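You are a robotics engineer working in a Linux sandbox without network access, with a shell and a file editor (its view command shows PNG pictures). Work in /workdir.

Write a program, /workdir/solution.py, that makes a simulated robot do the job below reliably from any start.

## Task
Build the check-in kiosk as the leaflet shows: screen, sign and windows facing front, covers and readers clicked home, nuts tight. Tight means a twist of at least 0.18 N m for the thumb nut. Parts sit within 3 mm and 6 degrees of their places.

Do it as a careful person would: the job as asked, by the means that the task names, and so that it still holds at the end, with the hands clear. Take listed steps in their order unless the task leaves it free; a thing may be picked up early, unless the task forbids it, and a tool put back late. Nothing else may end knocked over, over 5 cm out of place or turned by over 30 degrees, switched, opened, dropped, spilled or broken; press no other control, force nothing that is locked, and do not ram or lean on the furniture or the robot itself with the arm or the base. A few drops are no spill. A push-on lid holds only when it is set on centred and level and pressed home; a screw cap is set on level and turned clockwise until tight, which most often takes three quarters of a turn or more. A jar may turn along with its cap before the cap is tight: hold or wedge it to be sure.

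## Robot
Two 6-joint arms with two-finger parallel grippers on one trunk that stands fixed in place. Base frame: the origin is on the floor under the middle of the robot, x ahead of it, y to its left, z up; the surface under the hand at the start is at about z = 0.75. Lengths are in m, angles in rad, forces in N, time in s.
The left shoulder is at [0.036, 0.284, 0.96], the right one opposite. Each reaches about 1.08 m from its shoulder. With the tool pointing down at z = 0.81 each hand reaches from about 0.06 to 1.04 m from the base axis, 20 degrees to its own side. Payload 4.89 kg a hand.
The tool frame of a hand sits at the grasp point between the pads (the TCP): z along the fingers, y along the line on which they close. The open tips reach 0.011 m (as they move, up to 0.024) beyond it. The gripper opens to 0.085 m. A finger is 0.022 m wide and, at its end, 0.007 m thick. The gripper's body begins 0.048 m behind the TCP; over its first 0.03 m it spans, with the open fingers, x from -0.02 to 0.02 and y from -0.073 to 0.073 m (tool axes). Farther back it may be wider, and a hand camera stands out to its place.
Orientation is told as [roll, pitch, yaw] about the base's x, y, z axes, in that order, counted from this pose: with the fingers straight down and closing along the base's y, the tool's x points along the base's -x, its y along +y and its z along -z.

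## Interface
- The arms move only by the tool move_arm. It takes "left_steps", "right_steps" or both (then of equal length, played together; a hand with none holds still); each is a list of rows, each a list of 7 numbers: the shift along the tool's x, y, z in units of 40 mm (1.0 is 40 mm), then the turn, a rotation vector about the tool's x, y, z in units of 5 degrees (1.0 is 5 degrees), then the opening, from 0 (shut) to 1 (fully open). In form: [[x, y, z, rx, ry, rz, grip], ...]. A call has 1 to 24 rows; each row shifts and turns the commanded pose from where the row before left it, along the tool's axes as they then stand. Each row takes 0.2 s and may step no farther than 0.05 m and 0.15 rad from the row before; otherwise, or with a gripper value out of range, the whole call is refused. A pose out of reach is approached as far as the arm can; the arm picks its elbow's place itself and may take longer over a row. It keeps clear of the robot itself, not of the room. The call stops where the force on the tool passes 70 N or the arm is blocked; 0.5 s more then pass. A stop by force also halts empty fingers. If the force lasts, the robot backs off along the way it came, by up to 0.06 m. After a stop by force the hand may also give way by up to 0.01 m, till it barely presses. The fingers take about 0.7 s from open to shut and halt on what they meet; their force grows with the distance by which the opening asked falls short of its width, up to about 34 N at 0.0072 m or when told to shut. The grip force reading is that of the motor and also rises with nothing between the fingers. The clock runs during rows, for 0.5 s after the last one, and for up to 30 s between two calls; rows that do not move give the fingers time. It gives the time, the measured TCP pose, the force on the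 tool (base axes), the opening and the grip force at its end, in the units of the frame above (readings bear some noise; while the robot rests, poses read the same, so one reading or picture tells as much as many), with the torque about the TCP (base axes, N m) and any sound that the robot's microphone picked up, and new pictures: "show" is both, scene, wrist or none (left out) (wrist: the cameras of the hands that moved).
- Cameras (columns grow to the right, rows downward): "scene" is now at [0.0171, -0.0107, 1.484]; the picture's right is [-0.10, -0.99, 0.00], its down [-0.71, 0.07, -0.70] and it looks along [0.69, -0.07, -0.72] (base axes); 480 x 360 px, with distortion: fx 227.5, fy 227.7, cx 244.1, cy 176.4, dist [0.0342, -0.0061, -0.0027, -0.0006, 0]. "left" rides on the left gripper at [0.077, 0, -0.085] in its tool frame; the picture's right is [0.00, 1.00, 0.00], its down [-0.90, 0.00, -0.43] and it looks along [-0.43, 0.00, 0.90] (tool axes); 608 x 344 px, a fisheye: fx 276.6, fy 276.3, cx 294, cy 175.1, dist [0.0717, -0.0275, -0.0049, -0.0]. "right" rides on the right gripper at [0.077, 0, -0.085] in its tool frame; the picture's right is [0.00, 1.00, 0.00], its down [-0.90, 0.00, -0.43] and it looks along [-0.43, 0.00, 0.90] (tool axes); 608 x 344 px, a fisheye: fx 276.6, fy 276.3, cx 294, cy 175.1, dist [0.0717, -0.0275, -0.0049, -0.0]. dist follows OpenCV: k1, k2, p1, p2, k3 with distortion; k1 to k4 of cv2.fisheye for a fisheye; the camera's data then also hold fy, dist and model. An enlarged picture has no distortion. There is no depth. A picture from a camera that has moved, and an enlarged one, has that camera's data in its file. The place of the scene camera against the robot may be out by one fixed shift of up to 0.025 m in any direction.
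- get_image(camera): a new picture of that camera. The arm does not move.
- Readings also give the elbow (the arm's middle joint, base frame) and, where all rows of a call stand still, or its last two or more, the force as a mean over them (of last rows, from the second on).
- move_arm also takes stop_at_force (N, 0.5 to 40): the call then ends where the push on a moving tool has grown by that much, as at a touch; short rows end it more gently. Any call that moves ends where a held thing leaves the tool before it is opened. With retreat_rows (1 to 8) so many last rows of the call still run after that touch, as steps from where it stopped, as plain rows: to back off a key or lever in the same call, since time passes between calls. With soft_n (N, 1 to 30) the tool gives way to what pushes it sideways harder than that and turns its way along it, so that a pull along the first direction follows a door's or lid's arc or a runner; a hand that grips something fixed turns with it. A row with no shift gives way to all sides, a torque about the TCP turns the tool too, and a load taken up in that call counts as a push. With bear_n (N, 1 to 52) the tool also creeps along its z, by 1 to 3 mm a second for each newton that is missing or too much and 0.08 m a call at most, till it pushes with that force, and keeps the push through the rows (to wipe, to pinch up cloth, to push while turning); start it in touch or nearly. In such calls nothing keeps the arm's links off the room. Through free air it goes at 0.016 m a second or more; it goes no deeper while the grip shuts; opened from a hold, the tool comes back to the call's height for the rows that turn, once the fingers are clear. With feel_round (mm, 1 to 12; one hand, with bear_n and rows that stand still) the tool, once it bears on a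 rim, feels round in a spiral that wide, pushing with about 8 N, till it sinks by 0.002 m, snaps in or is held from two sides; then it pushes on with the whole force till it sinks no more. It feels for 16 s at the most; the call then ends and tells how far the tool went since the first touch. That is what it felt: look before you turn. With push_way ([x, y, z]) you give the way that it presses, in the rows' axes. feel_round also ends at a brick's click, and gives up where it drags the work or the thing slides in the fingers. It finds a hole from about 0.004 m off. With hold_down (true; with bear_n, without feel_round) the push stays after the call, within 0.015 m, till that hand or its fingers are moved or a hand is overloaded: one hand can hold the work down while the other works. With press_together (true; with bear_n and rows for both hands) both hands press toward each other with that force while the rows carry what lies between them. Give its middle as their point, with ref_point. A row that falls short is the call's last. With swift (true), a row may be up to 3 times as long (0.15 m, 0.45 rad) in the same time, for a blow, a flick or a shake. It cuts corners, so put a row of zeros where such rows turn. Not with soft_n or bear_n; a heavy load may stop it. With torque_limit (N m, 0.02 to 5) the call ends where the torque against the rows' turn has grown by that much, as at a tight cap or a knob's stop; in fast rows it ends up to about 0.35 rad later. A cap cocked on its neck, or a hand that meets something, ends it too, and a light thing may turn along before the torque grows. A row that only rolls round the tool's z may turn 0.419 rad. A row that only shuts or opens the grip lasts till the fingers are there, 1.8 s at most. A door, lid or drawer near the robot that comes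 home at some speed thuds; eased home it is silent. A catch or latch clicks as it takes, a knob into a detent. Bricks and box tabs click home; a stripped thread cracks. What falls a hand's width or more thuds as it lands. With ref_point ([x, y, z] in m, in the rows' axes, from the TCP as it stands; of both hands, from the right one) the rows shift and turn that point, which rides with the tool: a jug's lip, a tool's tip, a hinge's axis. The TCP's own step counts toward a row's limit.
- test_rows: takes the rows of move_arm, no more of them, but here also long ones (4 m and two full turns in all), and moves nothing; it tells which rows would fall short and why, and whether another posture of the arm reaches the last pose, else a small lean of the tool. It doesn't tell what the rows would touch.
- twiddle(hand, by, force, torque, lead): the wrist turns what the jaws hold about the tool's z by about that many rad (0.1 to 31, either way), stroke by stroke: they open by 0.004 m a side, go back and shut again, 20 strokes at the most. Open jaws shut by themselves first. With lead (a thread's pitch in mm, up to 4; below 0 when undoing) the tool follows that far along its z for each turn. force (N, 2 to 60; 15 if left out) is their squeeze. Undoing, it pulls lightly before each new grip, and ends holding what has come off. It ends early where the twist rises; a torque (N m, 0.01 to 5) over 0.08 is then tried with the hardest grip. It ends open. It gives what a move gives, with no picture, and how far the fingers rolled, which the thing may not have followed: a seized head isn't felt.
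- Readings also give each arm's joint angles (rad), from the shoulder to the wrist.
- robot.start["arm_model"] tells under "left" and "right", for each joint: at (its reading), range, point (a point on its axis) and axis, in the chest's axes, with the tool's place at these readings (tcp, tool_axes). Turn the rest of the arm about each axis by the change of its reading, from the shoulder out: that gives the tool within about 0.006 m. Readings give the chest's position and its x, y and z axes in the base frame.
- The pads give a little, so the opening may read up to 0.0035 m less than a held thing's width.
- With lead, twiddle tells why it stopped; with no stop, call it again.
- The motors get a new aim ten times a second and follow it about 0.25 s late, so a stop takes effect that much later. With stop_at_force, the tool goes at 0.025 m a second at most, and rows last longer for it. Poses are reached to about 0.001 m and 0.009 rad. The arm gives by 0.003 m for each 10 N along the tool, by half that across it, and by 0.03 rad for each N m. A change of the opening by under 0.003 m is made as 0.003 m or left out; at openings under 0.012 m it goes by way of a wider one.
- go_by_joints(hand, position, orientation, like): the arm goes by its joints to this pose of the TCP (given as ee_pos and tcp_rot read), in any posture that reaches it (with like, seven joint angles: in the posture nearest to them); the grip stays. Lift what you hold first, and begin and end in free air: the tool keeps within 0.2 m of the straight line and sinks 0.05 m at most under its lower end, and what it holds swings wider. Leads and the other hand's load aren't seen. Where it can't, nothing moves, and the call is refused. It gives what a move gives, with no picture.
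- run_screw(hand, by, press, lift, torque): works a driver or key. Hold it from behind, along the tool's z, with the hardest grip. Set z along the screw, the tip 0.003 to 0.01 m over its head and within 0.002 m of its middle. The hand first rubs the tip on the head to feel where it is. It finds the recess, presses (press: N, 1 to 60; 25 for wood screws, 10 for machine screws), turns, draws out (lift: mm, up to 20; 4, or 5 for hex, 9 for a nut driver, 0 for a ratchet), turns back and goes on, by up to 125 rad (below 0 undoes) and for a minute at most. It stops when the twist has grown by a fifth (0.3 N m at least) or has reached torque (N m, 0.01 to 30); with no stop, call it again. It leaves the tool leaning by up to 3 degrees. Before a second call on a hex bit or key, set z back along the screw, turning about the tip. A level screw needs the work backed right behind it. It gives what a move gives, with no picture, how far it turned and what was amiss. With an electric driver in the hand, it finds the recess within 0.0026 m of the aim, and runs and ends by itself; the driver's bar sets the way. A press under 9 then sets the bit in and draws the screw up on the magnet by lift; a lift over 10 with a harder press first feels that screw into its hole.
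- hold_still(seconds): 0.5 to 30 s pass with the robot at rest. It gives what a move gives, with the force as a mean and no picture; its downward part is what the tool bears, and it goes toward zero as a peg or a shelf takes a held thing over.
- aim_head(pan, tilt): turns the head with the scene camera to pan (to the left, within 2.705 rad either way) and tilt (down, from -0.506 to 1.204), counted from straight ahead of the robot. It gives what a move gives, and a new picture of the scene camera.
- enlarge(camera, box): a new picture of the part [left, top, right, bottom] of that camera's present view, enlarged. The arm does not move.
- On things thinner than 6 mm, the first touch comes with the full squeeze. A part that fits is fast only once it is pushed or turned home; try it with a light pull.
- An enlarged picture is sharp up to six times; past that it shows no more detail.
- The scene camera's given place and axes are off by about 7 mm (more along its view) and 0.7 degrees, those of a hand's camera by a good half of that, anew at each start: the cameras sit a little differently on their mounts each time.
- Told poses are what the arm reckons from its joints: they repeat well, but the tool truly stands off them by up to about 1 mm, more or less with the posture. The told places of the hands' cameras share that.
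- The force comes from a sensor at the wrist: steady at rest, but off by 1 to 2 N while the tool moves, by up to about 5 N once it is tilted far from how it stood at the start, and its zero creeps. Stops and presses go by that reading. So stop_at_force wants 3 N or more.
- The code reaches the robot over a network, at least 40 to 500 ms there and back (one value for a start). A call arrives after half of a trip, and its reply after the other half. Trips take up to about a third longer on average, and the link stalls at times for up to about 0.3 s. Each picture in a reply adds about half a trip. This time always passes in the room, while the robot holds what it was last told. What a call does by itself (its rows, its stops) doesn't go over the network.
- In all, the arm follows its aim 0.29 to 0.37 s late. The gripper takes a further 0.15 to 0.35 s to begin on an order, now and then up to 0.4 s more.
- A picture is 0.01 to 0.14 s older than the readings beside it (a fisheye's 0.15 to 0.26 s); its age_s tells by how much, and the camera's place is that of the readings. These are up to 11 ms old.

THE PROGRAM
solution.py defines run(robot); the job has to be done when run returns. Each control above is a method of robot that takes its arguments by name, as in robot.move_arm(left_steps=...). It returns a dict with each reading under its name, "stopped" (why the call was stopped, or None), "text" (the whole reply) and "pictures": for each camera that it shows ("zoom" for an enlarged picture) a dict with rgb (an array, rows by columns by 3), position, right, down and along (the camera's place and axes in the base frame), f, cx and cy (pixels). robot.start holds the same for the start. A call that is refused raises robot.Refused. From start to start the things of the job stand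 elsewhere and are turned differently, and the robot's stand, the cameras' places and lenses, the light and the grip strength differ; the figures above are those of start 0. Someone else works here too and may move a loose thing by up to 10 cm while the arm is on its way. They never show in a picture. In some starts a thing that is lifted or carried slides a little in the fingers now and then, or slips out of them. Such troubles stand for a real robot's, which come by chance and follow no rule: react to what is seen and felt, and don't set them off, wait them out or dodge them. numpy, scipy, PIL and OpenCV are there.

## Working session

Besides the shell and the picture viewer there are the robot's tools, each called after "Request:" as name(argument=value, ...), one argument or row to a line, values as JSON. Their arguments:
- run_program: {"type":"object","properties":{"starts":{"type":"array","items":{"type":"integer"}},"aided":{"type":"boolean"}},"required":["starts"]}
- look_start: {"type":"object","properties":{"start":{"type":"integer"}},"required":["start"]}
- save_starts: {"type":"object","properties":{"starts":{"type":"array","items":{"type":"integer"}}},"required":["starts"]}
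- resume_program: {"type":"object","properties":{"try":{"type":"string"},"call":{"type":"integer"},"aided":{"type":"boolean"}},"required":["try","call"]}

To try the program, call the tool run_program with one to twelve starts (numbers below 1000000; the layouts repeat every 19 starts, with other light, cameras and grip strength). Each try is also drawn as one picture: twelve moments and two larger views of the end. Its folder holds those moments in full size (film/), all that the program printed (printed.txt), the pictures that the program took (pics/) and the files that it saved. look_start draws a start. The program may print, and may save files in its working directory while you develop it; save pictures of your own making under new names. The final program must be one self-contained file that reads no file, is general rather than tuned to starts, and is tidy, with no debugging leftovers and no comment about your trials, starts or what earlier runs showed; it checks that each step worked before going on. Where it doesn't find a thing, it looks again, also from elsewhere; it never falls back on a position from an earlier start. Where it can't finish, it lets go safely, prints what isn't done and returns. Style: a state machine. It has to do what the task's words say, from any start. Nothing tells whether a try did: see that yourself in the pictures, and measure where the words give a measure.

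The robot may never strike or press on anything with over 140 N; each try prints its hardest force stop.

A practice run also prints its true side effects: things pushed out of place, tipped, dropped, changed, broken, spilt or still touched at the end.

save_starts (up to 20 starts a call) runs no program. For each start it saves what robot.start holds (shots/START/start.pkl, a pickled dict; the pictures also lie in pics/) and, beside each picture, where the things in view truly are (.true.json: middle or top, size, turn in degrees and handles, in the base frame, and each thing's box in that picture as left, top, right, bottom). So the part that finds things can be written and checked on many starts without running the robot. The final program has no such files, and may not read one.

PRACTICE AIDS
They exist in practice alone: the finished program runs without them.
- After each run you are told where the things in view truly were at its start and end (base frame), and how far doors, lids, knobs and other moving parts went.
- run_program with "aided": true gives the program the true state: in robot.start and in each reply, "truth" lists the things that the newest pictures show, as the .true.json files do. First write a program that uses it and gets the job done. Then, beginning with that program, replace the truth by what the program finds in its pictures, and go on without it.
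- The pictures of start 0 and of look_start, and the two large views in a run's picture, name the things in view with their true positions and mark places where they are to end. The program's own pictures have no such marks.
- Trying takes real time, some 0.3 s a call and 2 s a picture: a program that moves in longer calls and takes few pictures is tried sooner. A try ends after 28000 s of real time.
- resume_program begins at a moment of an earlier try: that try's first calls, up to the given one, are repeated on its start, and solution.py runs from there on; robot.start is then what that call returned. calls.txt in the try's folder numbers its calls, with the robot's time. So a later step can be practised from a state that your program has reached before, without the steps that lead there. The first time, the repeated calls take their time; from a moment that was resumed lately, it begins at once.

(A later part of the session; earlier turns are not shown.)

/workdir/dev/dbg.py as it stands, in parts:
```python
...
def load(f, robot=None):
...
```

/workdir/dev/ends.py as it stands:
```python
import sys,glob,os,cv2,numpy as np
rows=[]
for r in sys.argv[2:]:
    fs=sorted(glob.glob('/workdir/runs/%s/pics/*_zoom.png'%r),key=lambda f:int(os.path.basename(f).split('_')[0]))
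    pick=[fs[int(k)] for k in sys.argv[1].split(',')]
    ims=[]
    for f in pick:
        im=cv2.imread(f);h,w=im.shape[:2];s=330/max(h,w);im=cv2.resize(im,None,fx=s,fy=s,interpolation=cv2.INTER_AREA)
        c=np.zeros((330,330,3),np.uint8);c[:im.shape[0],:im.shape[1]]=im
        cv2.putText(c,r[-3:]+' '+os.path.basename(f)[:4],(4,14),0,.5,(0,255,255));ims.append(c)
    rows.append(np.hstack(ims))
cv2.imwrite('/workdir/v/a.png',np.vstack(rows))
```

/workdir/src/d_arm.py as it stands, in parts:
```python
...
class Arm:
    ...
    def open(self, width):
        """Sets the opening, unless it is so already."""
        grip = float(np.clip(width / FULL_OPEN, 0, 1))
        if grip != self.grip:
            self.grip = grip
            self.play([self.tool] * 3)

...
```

View /workdir/v/a.png

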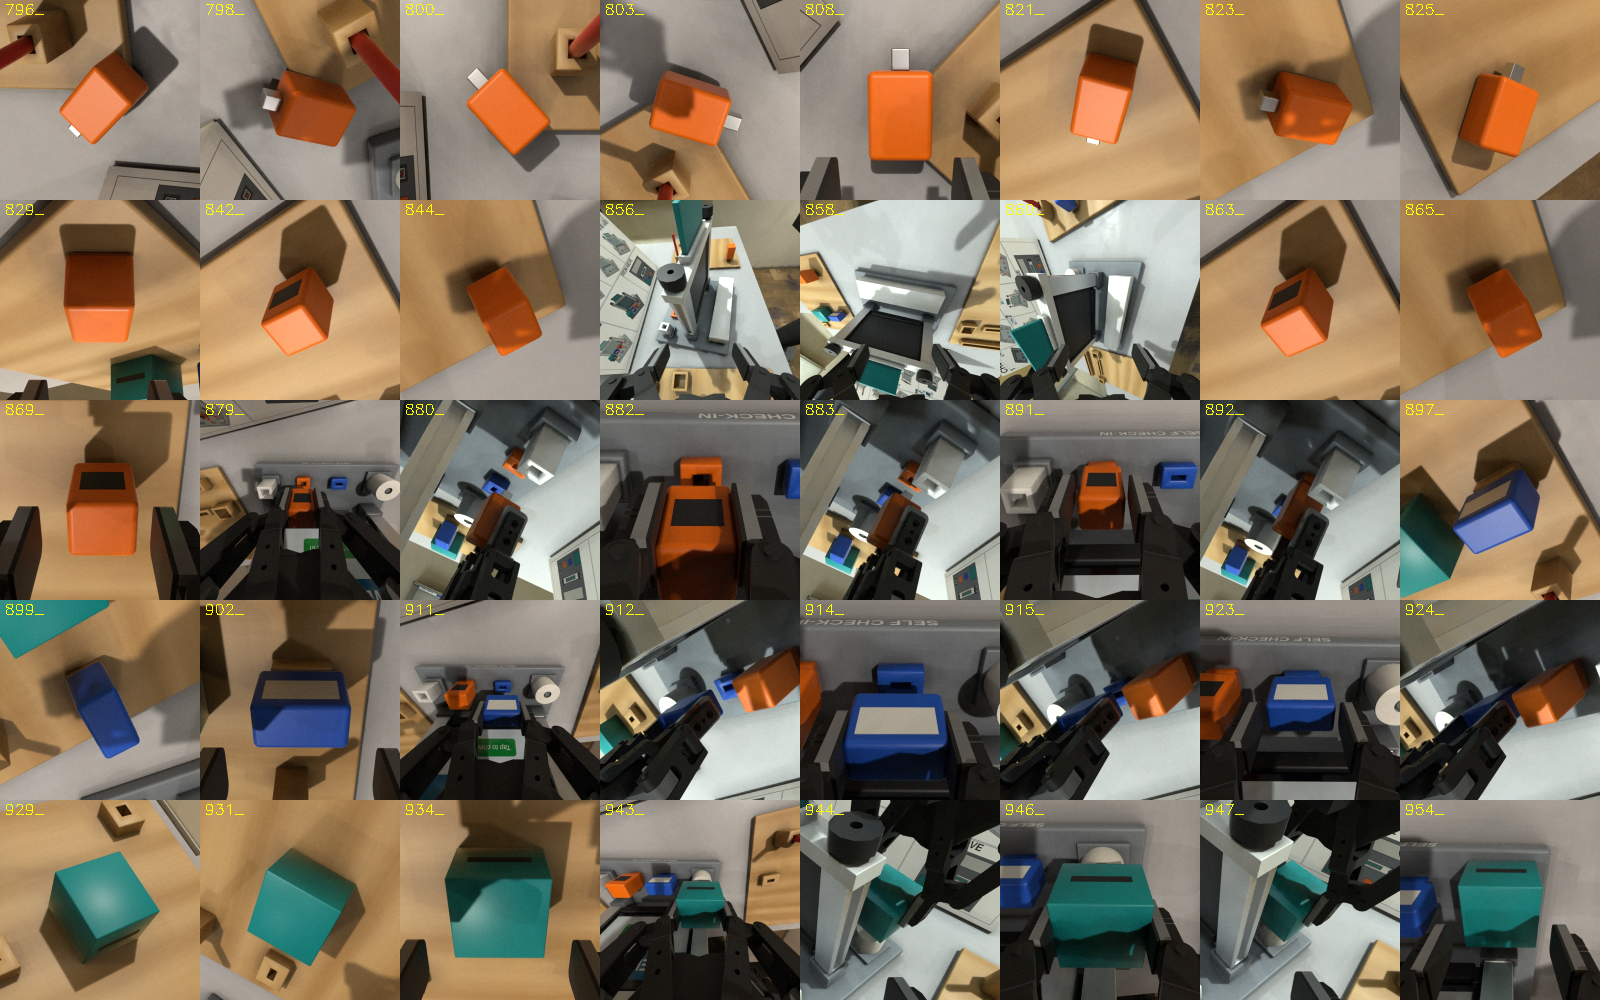

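View /workdir/v/b.png

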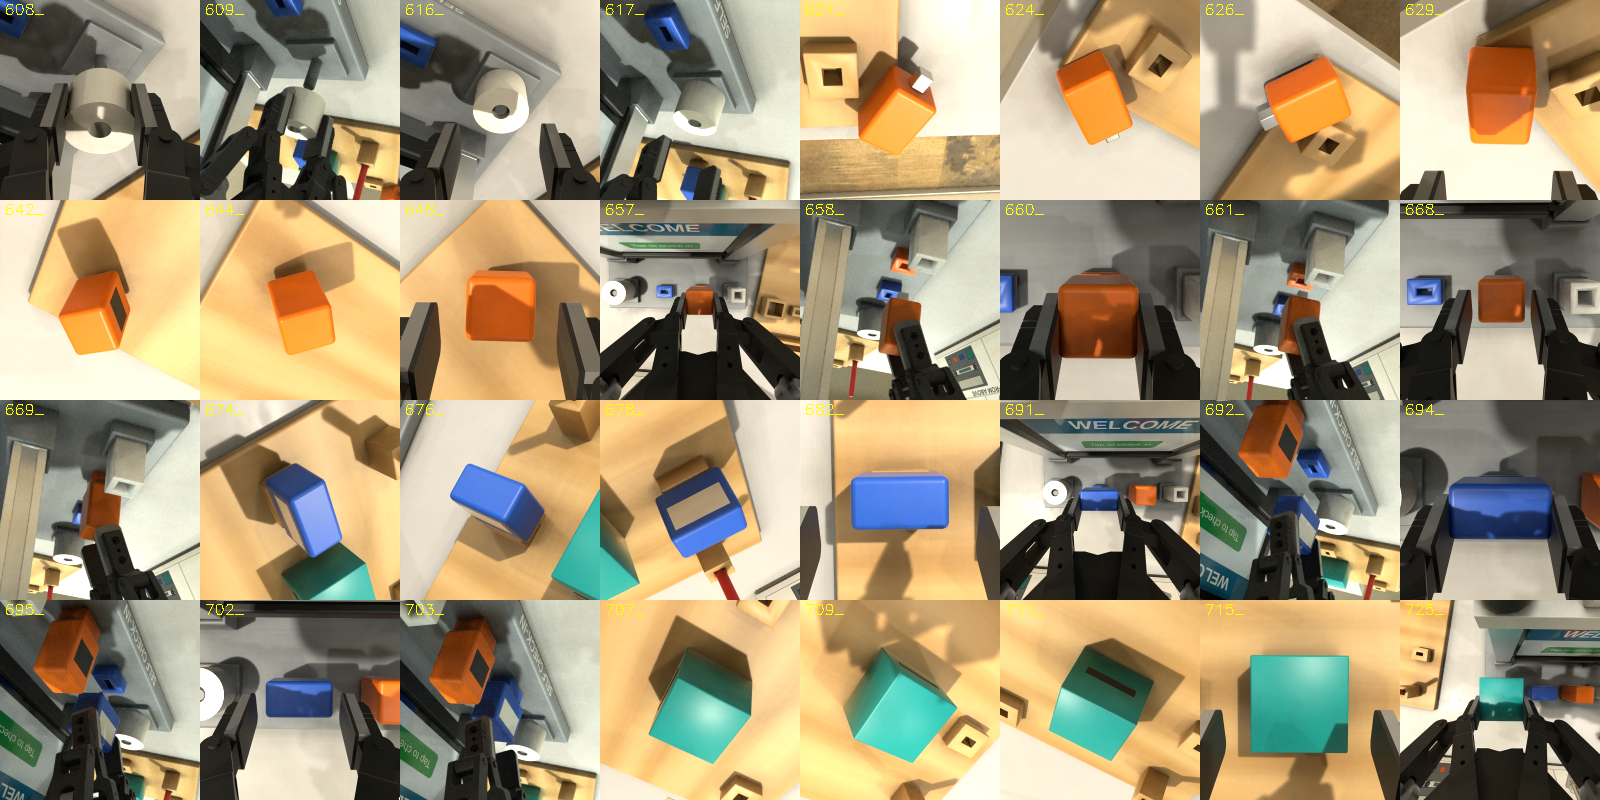

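Request:
run_program(
  starts=[93,94,95,96,97,98],
)

```text
start 93: the program ran to its end; ended at 2025 s after 748 calls; force stops 0; side effects: none; picture: runs/058_start93/film.png
truly, at the start (base frame, m): kiosk base middle [0.754, 0.002, 0.772], turned -88.0 degrees; ballast block middle [0.56, -0.03, 0.765], turned -171.0 degrees; ballast block middle [0.603, -0.084, 0.765], turned 0.0 degrees; power pack middle [0.528, -0.228, 0.769], turned 59.0 degrees; frame post middle [0.769, 0.397, 0.845], turned -90.0 degrees; frame post middle [0.768, 0.206, 0.845], turned -90.0 degrees; tablet sill middle [0.653, 0.302, 0.767], turned -90.0 degrees; check-in tablet middle [0.833, 0.301, 0.811], turned -90.0 degrees; frame rail middle [0.706, 0.302, 0.769], turned -90.0 degrees; header sign middle [0.768, 0.301, 0.782], turned -90.0 degrees; label roll middle [0.628, -0.498, 0.764], turned 97.0 degrees; stylus holder middle [0.781, -0.23, 0.779], turned -57.0 degrees; stylus middle [0.817, -0.237, 0.806], turned -90.0 degrees; ballast cover middle [0.588, 0.303, 0.777], turned -90.0 degrees; thumb nut middle [0.593, -0.272, 0.766], turned -90.0 degrees; thumb nut middle [0.593, -0.352, 0.766], turned -90.0 degrees
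truly, at the end (base frame, m): kiosk base middle [0.754, 0.002, 0.772], turned -89.0 degrees; ballast block middle [0.824, -0.066, 0.779], turned -88.0 degrees; ballast block middle [0.82, 0.074, 0.779], turned -89.0 degrees; power pack middle [0.822, 0.004, 0.779], turned 91.0 degrees; frame post middle [0.756, -0.09, 0.85], turned 91.0 degrees; frame post middle [0.751, 0.094, 0.85], turned -89.0 degrees; tablet sill middle [0.754, 0.003, 0.8], turned 92.0 degrees; check-in tablet middle [0.754, 0.002, 0.86], turned -88.0 degrees; frame rail middle [0.754, 0.002, 0.924], turned 92.0 degrees; header sign middle [0.754, 0.002, 0.949], turned -88.0 degrees; label roll middle [0.685, 0.094, 0.783], turned 139.0 degrees; stylus holder middle [0.691, -0.099, 0.784], turned -89.0 degrees; stylus middle [0.69, -0.099, 0.816], turned -97.0 degrees; ballast cover middle [0.822, 0.004, 0.782], turned 92.0 degrees; thumb nut middle [0.751, 0.094, 0.933], turned -78.0 degrees; thumb nut middle [0.756, -0.09, 0.933], turned -145.0 degrees

start 94: the program ran to its end; ended at 2509 s after 861 calls; force stops 0; side effects: none; picture: runs/058_start94/film.png
truly, at the start (base frame, m): kiosk base middle [0.582, -0.066, 0.772], turned 71.0 degrees; ballast block middle [0.408, -0.004, 0.765], turned 69.0 degrees; ballast block middle [0.49, -0.404, 0.774], turned -121.0 degrees; power pack middle [0.411, -0.503, 0.764], turned 15.0 degrees; frame post middle [0.615, 0.358, 0.845], turned -90.0 degrees; frame post middle [0.615, 0.166, 0.845], turned -90.0 degrees; tablet sill middle [0.5, 0.262, 0.767], turned -90.0 degrees; check-in tablet middle [0.68, 0.262, 0.811], turned -90.0 degrees; frame rail middle [0.553, 0.262, 0.769], turned -90.0 degrees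; header sign middle [0.615, 0.262, 0.782], turned -90.0 degrees; label roll middle [0.556, -0.49, 0.77], turned -173.0 degrees; stylus holder middle [0.8, -0.392, 0.77], turned -139.0 degrees; stylus middle [0.657, -0.282, 0.806], turned -90.0 degrees; ballast cover middle [0.435, 0.262, 0.777], turned -90.0 degrees; thumb nut middle [0.433, -0.319, 0.766], turned -90.0 degrees; thumb nut middle [0.417, -0.401, 0.766], turned 173.0 degrees
truly, at the end (base frame, m): kiosk base middle [0.582, -0.066, 0.772], turned 71.0 degrees; ballast block middle [0.496, -0.111, 0.779], turned 72.0 degrees; ballast block middle [0.54, 0.021, 0.779], turned -108.0 degrees; frame post middle [0.611, 0.021, 0.85], turned 71.0 degrees; frame post middle [0.553, -0.153, 0.85], turned -109.0 degrees; tablet sill middle [0.582, -0.066, 0.8], turned 71.0 degrees; check-in tablet middle [0.582, -0.067, 0.86], turned 72.0 degrees; frame rail middle [0.581, -0.067, 0.924], turned -108.0 degrees; header sign middle [0.581, -0.067, 0.949], turned 72.0 degrees; label roll middle [0.616, -0.176, 0.783], turned 50.0 degrees; stylus holder middle [0.677, 0.008, 0.784], turned -19.0 degrees; stylus middle [0.678, 0.006, 0.816], turned -137.0 degrees; ballast cover middle [0.518, -0.045, 0.782], turned -109.0 degrees; thumb nut middle [0.553, -0.153, 0.933], turned -127.0 degrees; thumb nut middle [0.611, 0.021, 0.933], turned -177.0 degrees; printer cover middle [0.615, -0.177, 0.784], turned 72.0 degrees

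start 95: the program ran to its end; ended at 2094 s after 727 calls; force stops 0; side effects: none; picture: runs/058_start95/film.png
truly, at the start (base frame, m): kiosk base middle [0.702, -0.128, 0.772], turned -177.0 degrees; ballast block middle [0.646, -0.625, 0.765], turned -55.0 degrees; ballast block middle [0.714, -0.477, 0.774], turned 105.0 degrees; power pack middle [0.561, -0.276, 0.772], turned 31.0 degrees; frame post middle [0.765, 0.308, 0.845], turned -90.0 degrees; frame post middle [0.765, 0.116, 0.845], turned -90.0 degrees; tablet sill middle [0.612, 0.381, 0.758], turned 163.0 degrees; check-in tablet middle [0.83, 0.212, 0.811], turned -90.0 degrees; frame rail middle [0.703, 0.212, 0.769], turned -90.0 degrees; header sign middle [0.765, 0.212, 0.782], turned -90.0 degrees; label roll middle [0.724, -0.567, 0.764], turned 51.0 degrees; stylus holder middle [0.874, -0.294, 0.761], turned -165.0 degrees; stylus middle [0.794, -0.323, 0.806], turned -88.0 degrees; ballast cover middle [0.598, 0.179, 0.777], turned -107.0 degrees; thumb nut middle [0.571, -0.364, 0.766], turned -88.0 degrees; thumb nut middle [0.556, -0.424, 0.766], turned -116.0 degrees
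truly, at the end (base frame, m): kiosk base middle [0.702, -0.128, 0.772], turned -177.0 degrees; ballast block middle [0.777, -0.192, 0.779], turned -177.0 degrees; power pack middle [0.707, -0.196, 0.779], turned 3.0 degrees; frame post middle [0.611, -0.133, 0.85], turned -177.0 degrees; frame post middle [0.794, -0.123, 0.85], turned -177.0 degrees; tablet sill middle [0.703, -0.128, 0.8], turned 3.0 degrees; check-in tablet middle [0.703, -0.128, 0.86], turned -177.0 degrees; frame rail middle [0.702, -0.128, 0.924], turned 4.0 degrees; header sign middle [0.702, -0.128, 0.949], turned -177.0 degrees; label roll middle [0.793, -0.057, 0.783], turned -26.0 degrees; stylus holder middle [0.599, -0.067, 0.784], turned -87.0 degrees; stylus middle [0.598, -0.068, 0.815], turned -59.0 degrees; ballast cover middle [0.706, -0.196, 0.782], turned -177.0 degrees; thumb nut middle [0.794, -0.123, 0.933], turned -109.0 degrees; thumb nut middle [0.611, -0.133, 0.933], turned -132.0 degrees; printer cover middle [0.793, -0.057, 0.784], turned -177.0 degrees

start 96: the program ran to its end; ended at 2070 s after 733 calls; force stops 0; side effects: none; picture: runs/058_start96/film.png
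truly, at the start (base frame, m): kiosk base middle [0.702, 0.069, 0.772], turned -95.0 degrees; ballast block middle [0.523, -0.026, 0.765], turned 16.0 degrees; ballast block middle [0.632, -0.41, 0.769], turned 46.0 degrees; power pack middle [0.478, -0.299, 0.765], turned 73.0 degrees; frame post middle [0.715, 0.458, 0.845], turned -90.0 degrees; frame post middle [0.715, 0.266, 0.845], turned -90.0 degrees; tablet sill middle [0.6, 0.362, 0.767], turned -90.0 degrees; check-in tablet middle [0.78, 0.362, 0.811], turned -90.0 degrees; frame rail middle [0.653, 0.362, 0.769], turned -90.0 degrees; header sign middle [0.715, 0.362, 0.782], turned -90.0 degrees; label roll middle [0.51, -0.101, 0.764], turned -46.0 degrees; stylus holder middle [0.72, -0.113, 0.77], turned -18.0 degrees; stylus middle [0.767, -0.187, 0.806], turned -90.0 degrees; ballast cover middle [0.535, 0.362, 0.777], turned -90.0 degrees; thumb nut middle [0.543, -0.222, 0.766], turned -90.0 degrees; thumb nut middle [0.543, -0.302, 0.766], turned -90.0 degrees
truly, at the end (base frame, m): kiosk base middle [0.702, 0.069, 0.772], turned -95.0 degrees; ballast block middle [0.776, 0.134, 0.779], turned 85.0 degrees; frame post middle [0.695, -0.022, 0.85], turned 84.0 degrees; frame post middle [0.71, 0.161, 0.85], turned -95.0 degrees; tablet sill middle [0.702, 0.069, 0.8], turned 85.0 degrees; check-in tablet middle [0.702, 0.07, 0.86], turned -95.0 degrees; frame rail middle [0.703, 0.07, 0.924], turned 85.0 degrees; header sign middle [0.702, 0.07, 0.949], turned -95.0 degrees; label roll middle [0.645, 0.169, 0.783], turned -73.0 degrees; stylus holder middle [0.629, -0.024, 0.784], turned -95.0 degrees; stylus middle [0.629, -0.025, 0.815], turned -74.0 degrees; ballast cover middle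 [0.77, 0.064, 0.782], turned 85.0 degrees; thumb nut middle [0.71, 0.161, 0.933], turned -71.0 degrees; thumb nut middle [0.695, -0.022, 0.933], turned -93.0 degrees; printer cover middle [0.644, 0.169, 0.784], turned -95.0 degrees; card reader middle [0.638, 0.097, 0.788], turned -94.0 degrees

start 97: the program ran to its end; ended at 2903 s after 896 calls; force stops 0; side effects: none; picture: runs/058_start97/film.png
truly, at the start (base frame, m): kiosk base middle [0.74, -0.025, 0.772], turned 178.0 degrees; ballast block middle [0.595, -0.483, 0.765], turned -115.0 degrees; ballast block middle [0.557, -0.146, 0.765], turned -51.0 degrees; power pack middle [0.715, -0.52, 0.765], turned 134.0 degrees; frame post middle [0.763, 0.37, 0.845], turned -90.0 degrees; frame post middle [0.764, 0.179, 0.845], turned -90.0 degrees; tablet sill middle [0.648, 0.274, 0.767], turned -90.0 degrees; check-in tablet middle [0.828, 0.275, 0.811], turned -90.0 degrees; frame rail middle [0.702, 0.274, 0.769], turned -90.0 degrees; header sign middle [0.763, 0.275, 0.782], turned -90.0 degrees; label roll middle [0.645, -0.172, 0.764], turned 16.0 degrees; stylus holder middle [0.853, -0.275, 0.779], turned -123.0 degrees; stylus middle [0.817, -0.237, 0.806], turned -90.0 degrees; ballast cover middle [0.583, 0.274, 0.777], turned -90.0 degrees; thumb nut middle [0.593, -0.272, 0.766], turned -90.0 degrees; thumb nut middle [0.587, -0.346, 0.766], turned 77.0 degrees
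truly, at the end (base frame, m): kiosk base middle [0.74, -0.025, 0.772], turned 178.0 degrees; ballast block middle [0.668, -0.092, 0.779], turned 179.0 degrees; ballast block middle [0.808, -0.095, 0.779], turned -1.0 degrees; power pack middle [0.738, -0.093, 0.779], turned 178.0 degrees; frame post middle [0.648, -0.023, 0.85], turned 178.0 degrees; frame post middle [0.832, -0.028, 0.85], turned -2.0 degrees; tablet sill middle [0.74, -0.026, 0.8], turned -1.0 degrees; check-in tablet middle [0.74, -0.026, 0.86], turned 178.0 degrees; frame rail middle [0.741, -0.026, 0.924], turned -1.0 degrees; header sign middle [0.74, -0.026, 0.949], turned 178.0 degrees; label roll middle [0.836, 0.038, 0.783], turned 7.0 degrees; stylus holder middle [0.642, 0.043, 0.784], turned 179.0 degrees; stylus middle [0.642, 0.043, 0.816], turned -35.0 degrees; ballast cover middle [0.738, -0.093, 0.782], turned -2.0 degrees; thumb nut middle [0.832, -0.028, 0.933], turned -98.0 degrees; thumb nut middle [0.648, -0.023, 0.933], turned 73.0 degrees

start 98: the program ran to its end; ended at 1977 s after 752 calls; force stops 0; side effects: none; picture: runs/058_start98/film.png
truly, at the start (base frame, m): kiosk base middle [0.742, -0.027, 0.772], turned -100.0 degrees; ballast block middle [0.632, -0.503, 0.765], turned -80.0 degrees; ballast block middle [0.739, -0.384, 0.774], turned -21.0 degrees; power pack middle [0.53, -0.223, 0.765], turned 84.0 degrees; frame post middle [0.765, 0.408, 0.845], turned -90.0 degrees; frame post middle [0.765, 0.216, 0.845], turned -90.0 degrees; tablet sill middle [0.524, 0.209, 0.758], turned 92.0 degrees; check-in tablet middle [0.83, 0.312, 0.811], turned -90.0 degrees; frame rail middle [0.703, 0.312, 0.769], turned -90.0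 degrees; header sign middle [0.765, 0.312, 0.782], turned -90.0 degrees; label roll middle [0.576, -0.084, 0.764], turned 43.0 degrees; stylus holder middle [0.894, -0.375, 0.77], turned 157.0 degrees; stylus middle [0.817, -0.237, 0.806], turned -90.0 degrees; ballast cover middle [0.585, 0.312, 0.777], turned -90.0 degrees; thumb nut middle [0.61, -0.274, 0.766], turned -171.0 degrees; thumb nut middle [0.593, -0.352, 0.766], turned -90.0 degrees
truly, at the end (base frame, m): kiosk base middle [0.742, -0.027, 0.772], turned -100.0 degrees; ballast block middle [0.798, -0.108, 0.779], turned 80.0 degrees; ballast block middle [0.821, 0.031, 0.779], turned 80.0 degrees; power pack middle [0.81, -0.039, 0.779], turned 80.0 degrees; frame post middle [0.726, -0.117, 0.85], turned 79.0 degrees; frame post middle [0.758, 0.064, 0.85], turned -100.0 degrees; tablet sill middle [0.742, -0.026, 0.8], turned 80.0 degrees; check-in tablet middle [0.742, -0.026, 0.86], turned -100.0 degrees; frame rail middle [0.743, -0.026, 0.924], turned 81.0 degrees; header sign middle [0.742, -0.026, 0.949], turned -100.0 degrees; label roll middle [0.694, 0.077, 0.783], turned 7.0 degrees; stylus holder middle [0.66, -0.114, 0.784], turned 170.0 degrees; stylus middle [0.66, -0.113, 0.815], turned -95.0 degrees; ballast cover middle [0.809, -0.038, 0.782], turned 80.0 degrees; thumb nut middle [0.758, 0.064, 0.933], turned -179.0 degrees; thumb nut middle [0.726, -0.117, 0.933], turned -93.0 degrees
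```

```bash
cd /workdir; for s in 93 94 95 96 97 98; do echo "== $s: $(cat runs/058_start$s/printed.txt | head -20)"; done; python dev/ends.py ' -14,-11,-10,-6,-2,-1' 058_start93 058_start94 058_start95 058_start96 058_start97 058_start98; python - <<'E'
import cv2,numpy as np
a=cv2.imread('/workdir/v/a.png');cv2.imwrite('/workdir/v/a.png',cv2.resize(np.clip(a*1.4,0,255).astype(np.uint8),(1500,1500),interpolation=cv2.INTER_AREA))
E
```

```text
== 93: 
== 94: 
== 95: 
== 96: 
== 97: 
== 98: 
```

View /workdir/v/a.png

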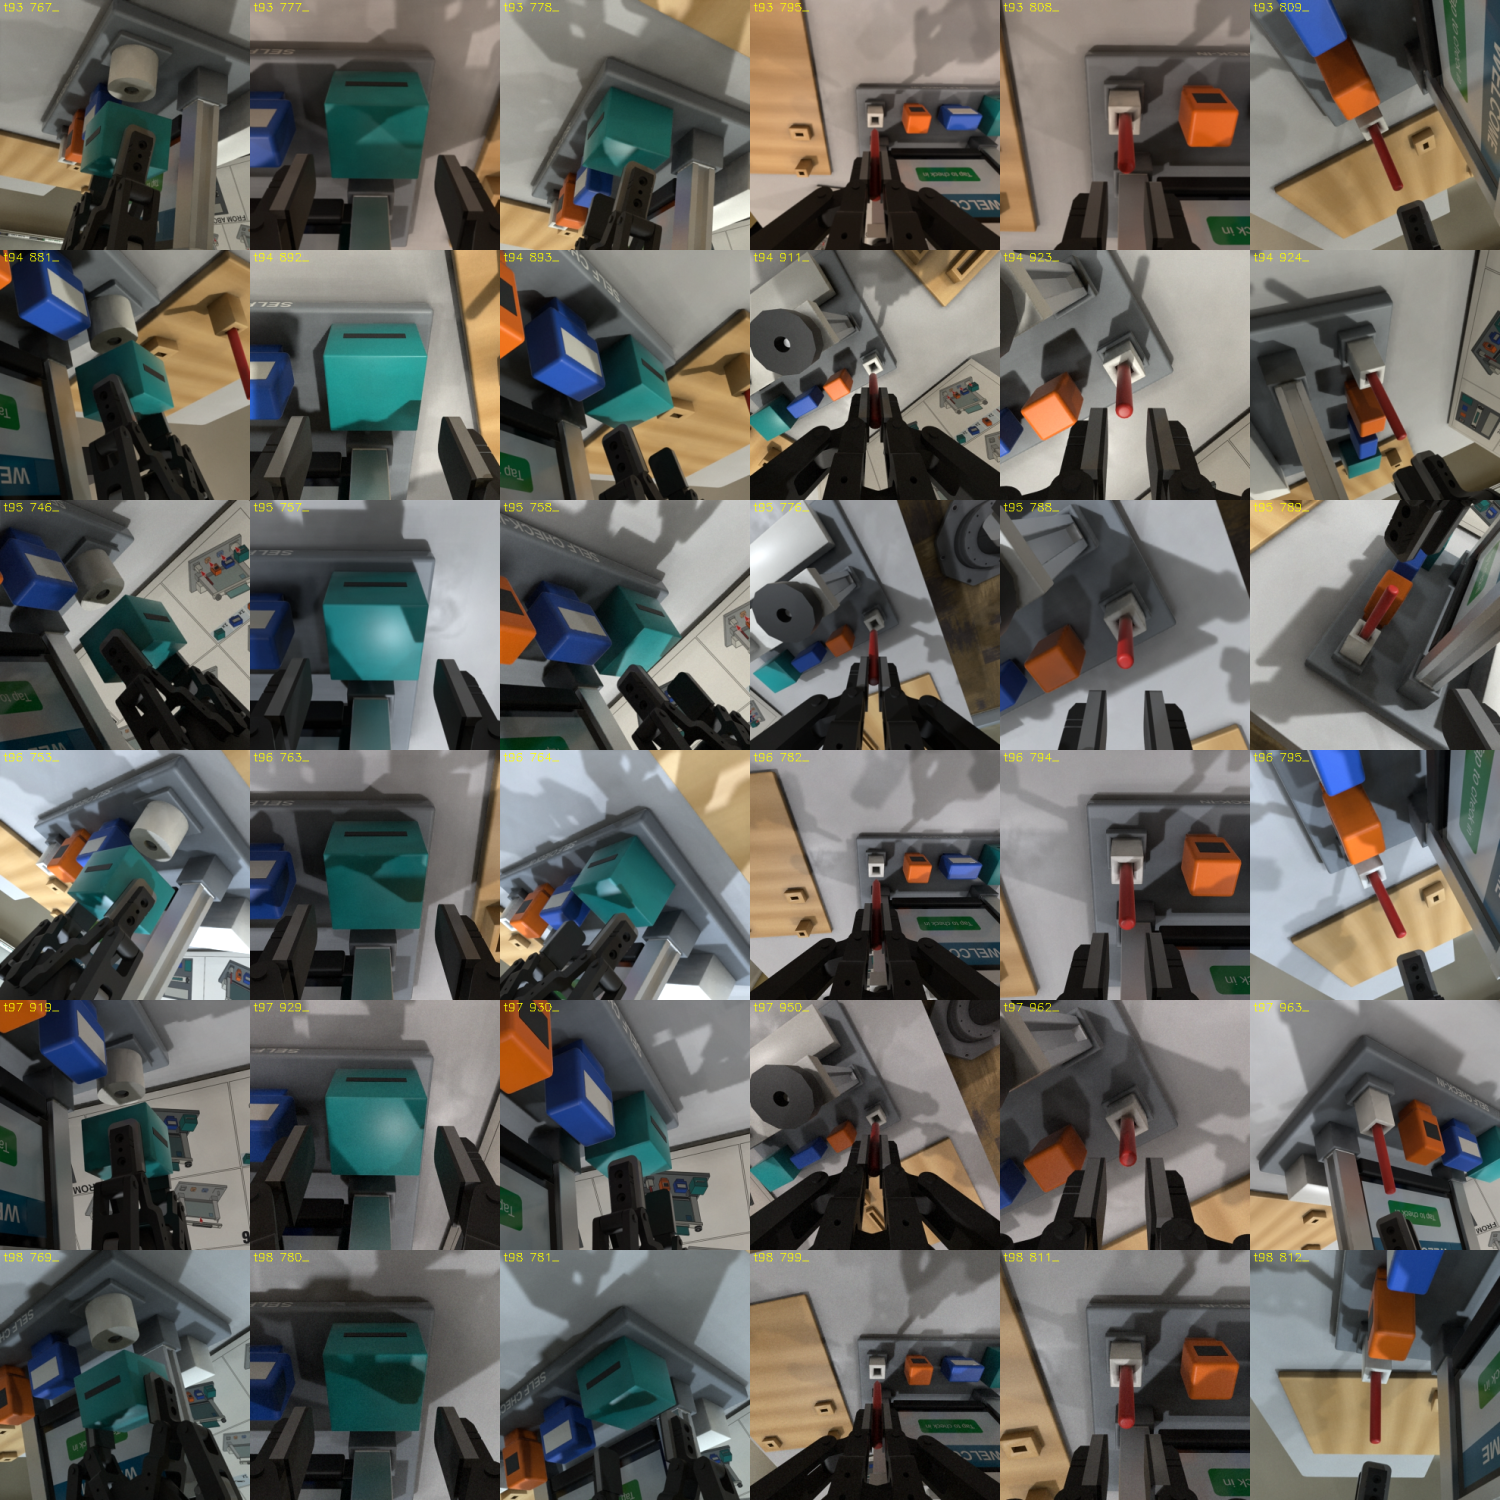

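```bash
cd /workdir; cat runs/058_start94/pics/$(ls runs/058_start94/pics | grep json | sed -n 40p); echo; cat > dev/sweeps.py <<'E'
import sys,glob,os,json,numpy as np
for r in sys.argv[1:]:
    fs=sorted(glob.glob(r+'/pics/*_zoom.json'),key=lambda f:int(os.path.basename(f).split('_')[0]))
    hi=[int(os.path.basename(f).split('_')[0]) for f in fs if abs(json.load(open(f))['position'][2]-1.155)<0.003]
    calls=[l.split() for l in open(r+'/calls.txt')]
    print(os.path.basename(r),len(fs),'late sweep pics',[h for h in hi if h>130],'twiddles',[c[0] for c in calls if c[3]=='twiddle'])
E
python dev/sweeps.py runs/057_* runs/058_*
```

```text
{"position": [0.5787, -0.0269, 1.1065], "right": [0.9998, -0.0221, -0.0017], "down": [-0.0201, -0.9392, 0.3428], "along": [-0.0093, -0.3427, -0.9394], "f": 608.7, "cx": 305.4, "cy": 494.0, "age_s": 0.198}
057_start87 220 late sweep pics [] twiddles ['430', '431', '432', '464', '465', '466']
057_start88 265 late sweep pics [533, 535, 537, 539, 541, 543, 547, 549, 551] twiddles ['566', '567', '568', '606', '607', '608']
057_start89 220 late sweep pics [341, 344, 362] twiddles ['417', '418', '419', '451', '452', '453']
057_start90 216 late sweep pics [] twiddles ['427', '428', '429', '461', '462', '463']
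057_start91 223 late sweep pics [348, 351, 369] twiddles ['434', '435', '436', '465', '466', '467']
057_start92 221 late sweep pics [] twiddles ['447', '448', '449', '481', '482', '483']
058_start93 232 late sweep pics [431, 435, 437, 439, 441, 443] twiddles ['458', '459', '460', '488', '489', '490']
058_start94 248 late sweep pics [] twiddles ['449', '450', '451', '485', '486', '487']
058_start95 222 late sweep pics [] twiddles ['426', '427', '428', '456', '457', '458']
058_start96 231 late sweep pics [209, 211, 214, 216, 218, 220, 222, 224, 372, 375, 393] twiddles ['454', '455', '456', '488', '489', '490']
058_start97 298 late sweep pics [211, 234, 236, 259, 261, 263, 265, 267, 269, 271, 274, 276, 278, 280, 282, 284, 286, 288, 290, 293, 295, 297, 299, 302, 304, 306, 308, 310, 312, 314, 316, 318, 320, 322, 324, 865, 867, 869, 871, 873, 875, 877, 879, 881] twiddles ['547', '548', '549', '582', '583', '584']
058_start98 232 late sweep pics [343, 346, 364, 469, 471, 473, 475, 477, 479, 481, 483, 485] twiddles ['462', '463', '464', '492', '493', '494']
```

```bash
cd /workdir; cat > dev/strip.py <<'E'
import sys,glob,os,cv2,numpy as np
ims=[]
for spec in sys.argv[2:]:
    r,a,b=spec.split(':')
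    fs=[f for f in sorted(glob.glob('/workdir/runs/%s/pics/*_zoom.png'%r),key=lambda f:int(os.path.basename(f).split('_')[0])) if int(a)<=int(os.path.basename(f).split('_')[0])<=int(b)]
    for f in fs:
        im=cv2.imread(f);h,w=im.shape[:2];s=180/max(h,w);im=cv2.resize(im,None,fx=s,fy=s,interpolation=cv2.INTER_AREA)
        im=np.clip(im*1.3,0,255).astype(np.uint8)
        c=np.zeros((180,180,3),np.uint8);c[:im.shape[0],:im.shape[1]]=im
        cv2.putText(c,r[-2:]+' '+os.path.basename(f)[:3],(4,14),0,.5,(0,0,255),2);ims.append(c)
    while len(ims)%10: ims.append(np.zeros((180,180,3),np.uint8))
cv2.imwrite('/workdir/v/%s.png'%sys.argv[1],np.vstack([np.hstack(ims[i:i+10]) for i in range(0,len(ims),10)]))
E
python dev/strip.py a 057_start88:510:570 058_start93:405:460 058_start96:180:245 058_start98:440:500; python dev/strip.py b 058_start97:200:262 058_start97:322:375 058_start97:840:905 058_start94:790:860; sed -n 485,500p runs/057_start88/calls.txt
```

```text
485 1075.5 s move_arm
486 1075.6 s enlarge
487 1077.4 s move_arm
488 1077.5 s enlarge
489 1079.4 s move_arm
490 1079.5 s enlarge
491 1082.9 s move_arm
492 1087.1 s move_arm
493 1089.3 s move_arm
494 1089.4 s enlarge
495 1091.0 s move_arm
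496 1091.2 s enlarge
497 1093.0 s move_arm
498 1093.1 s enlarge
499 1117.3 s move_arm
500 1122.3 s move_arm
```

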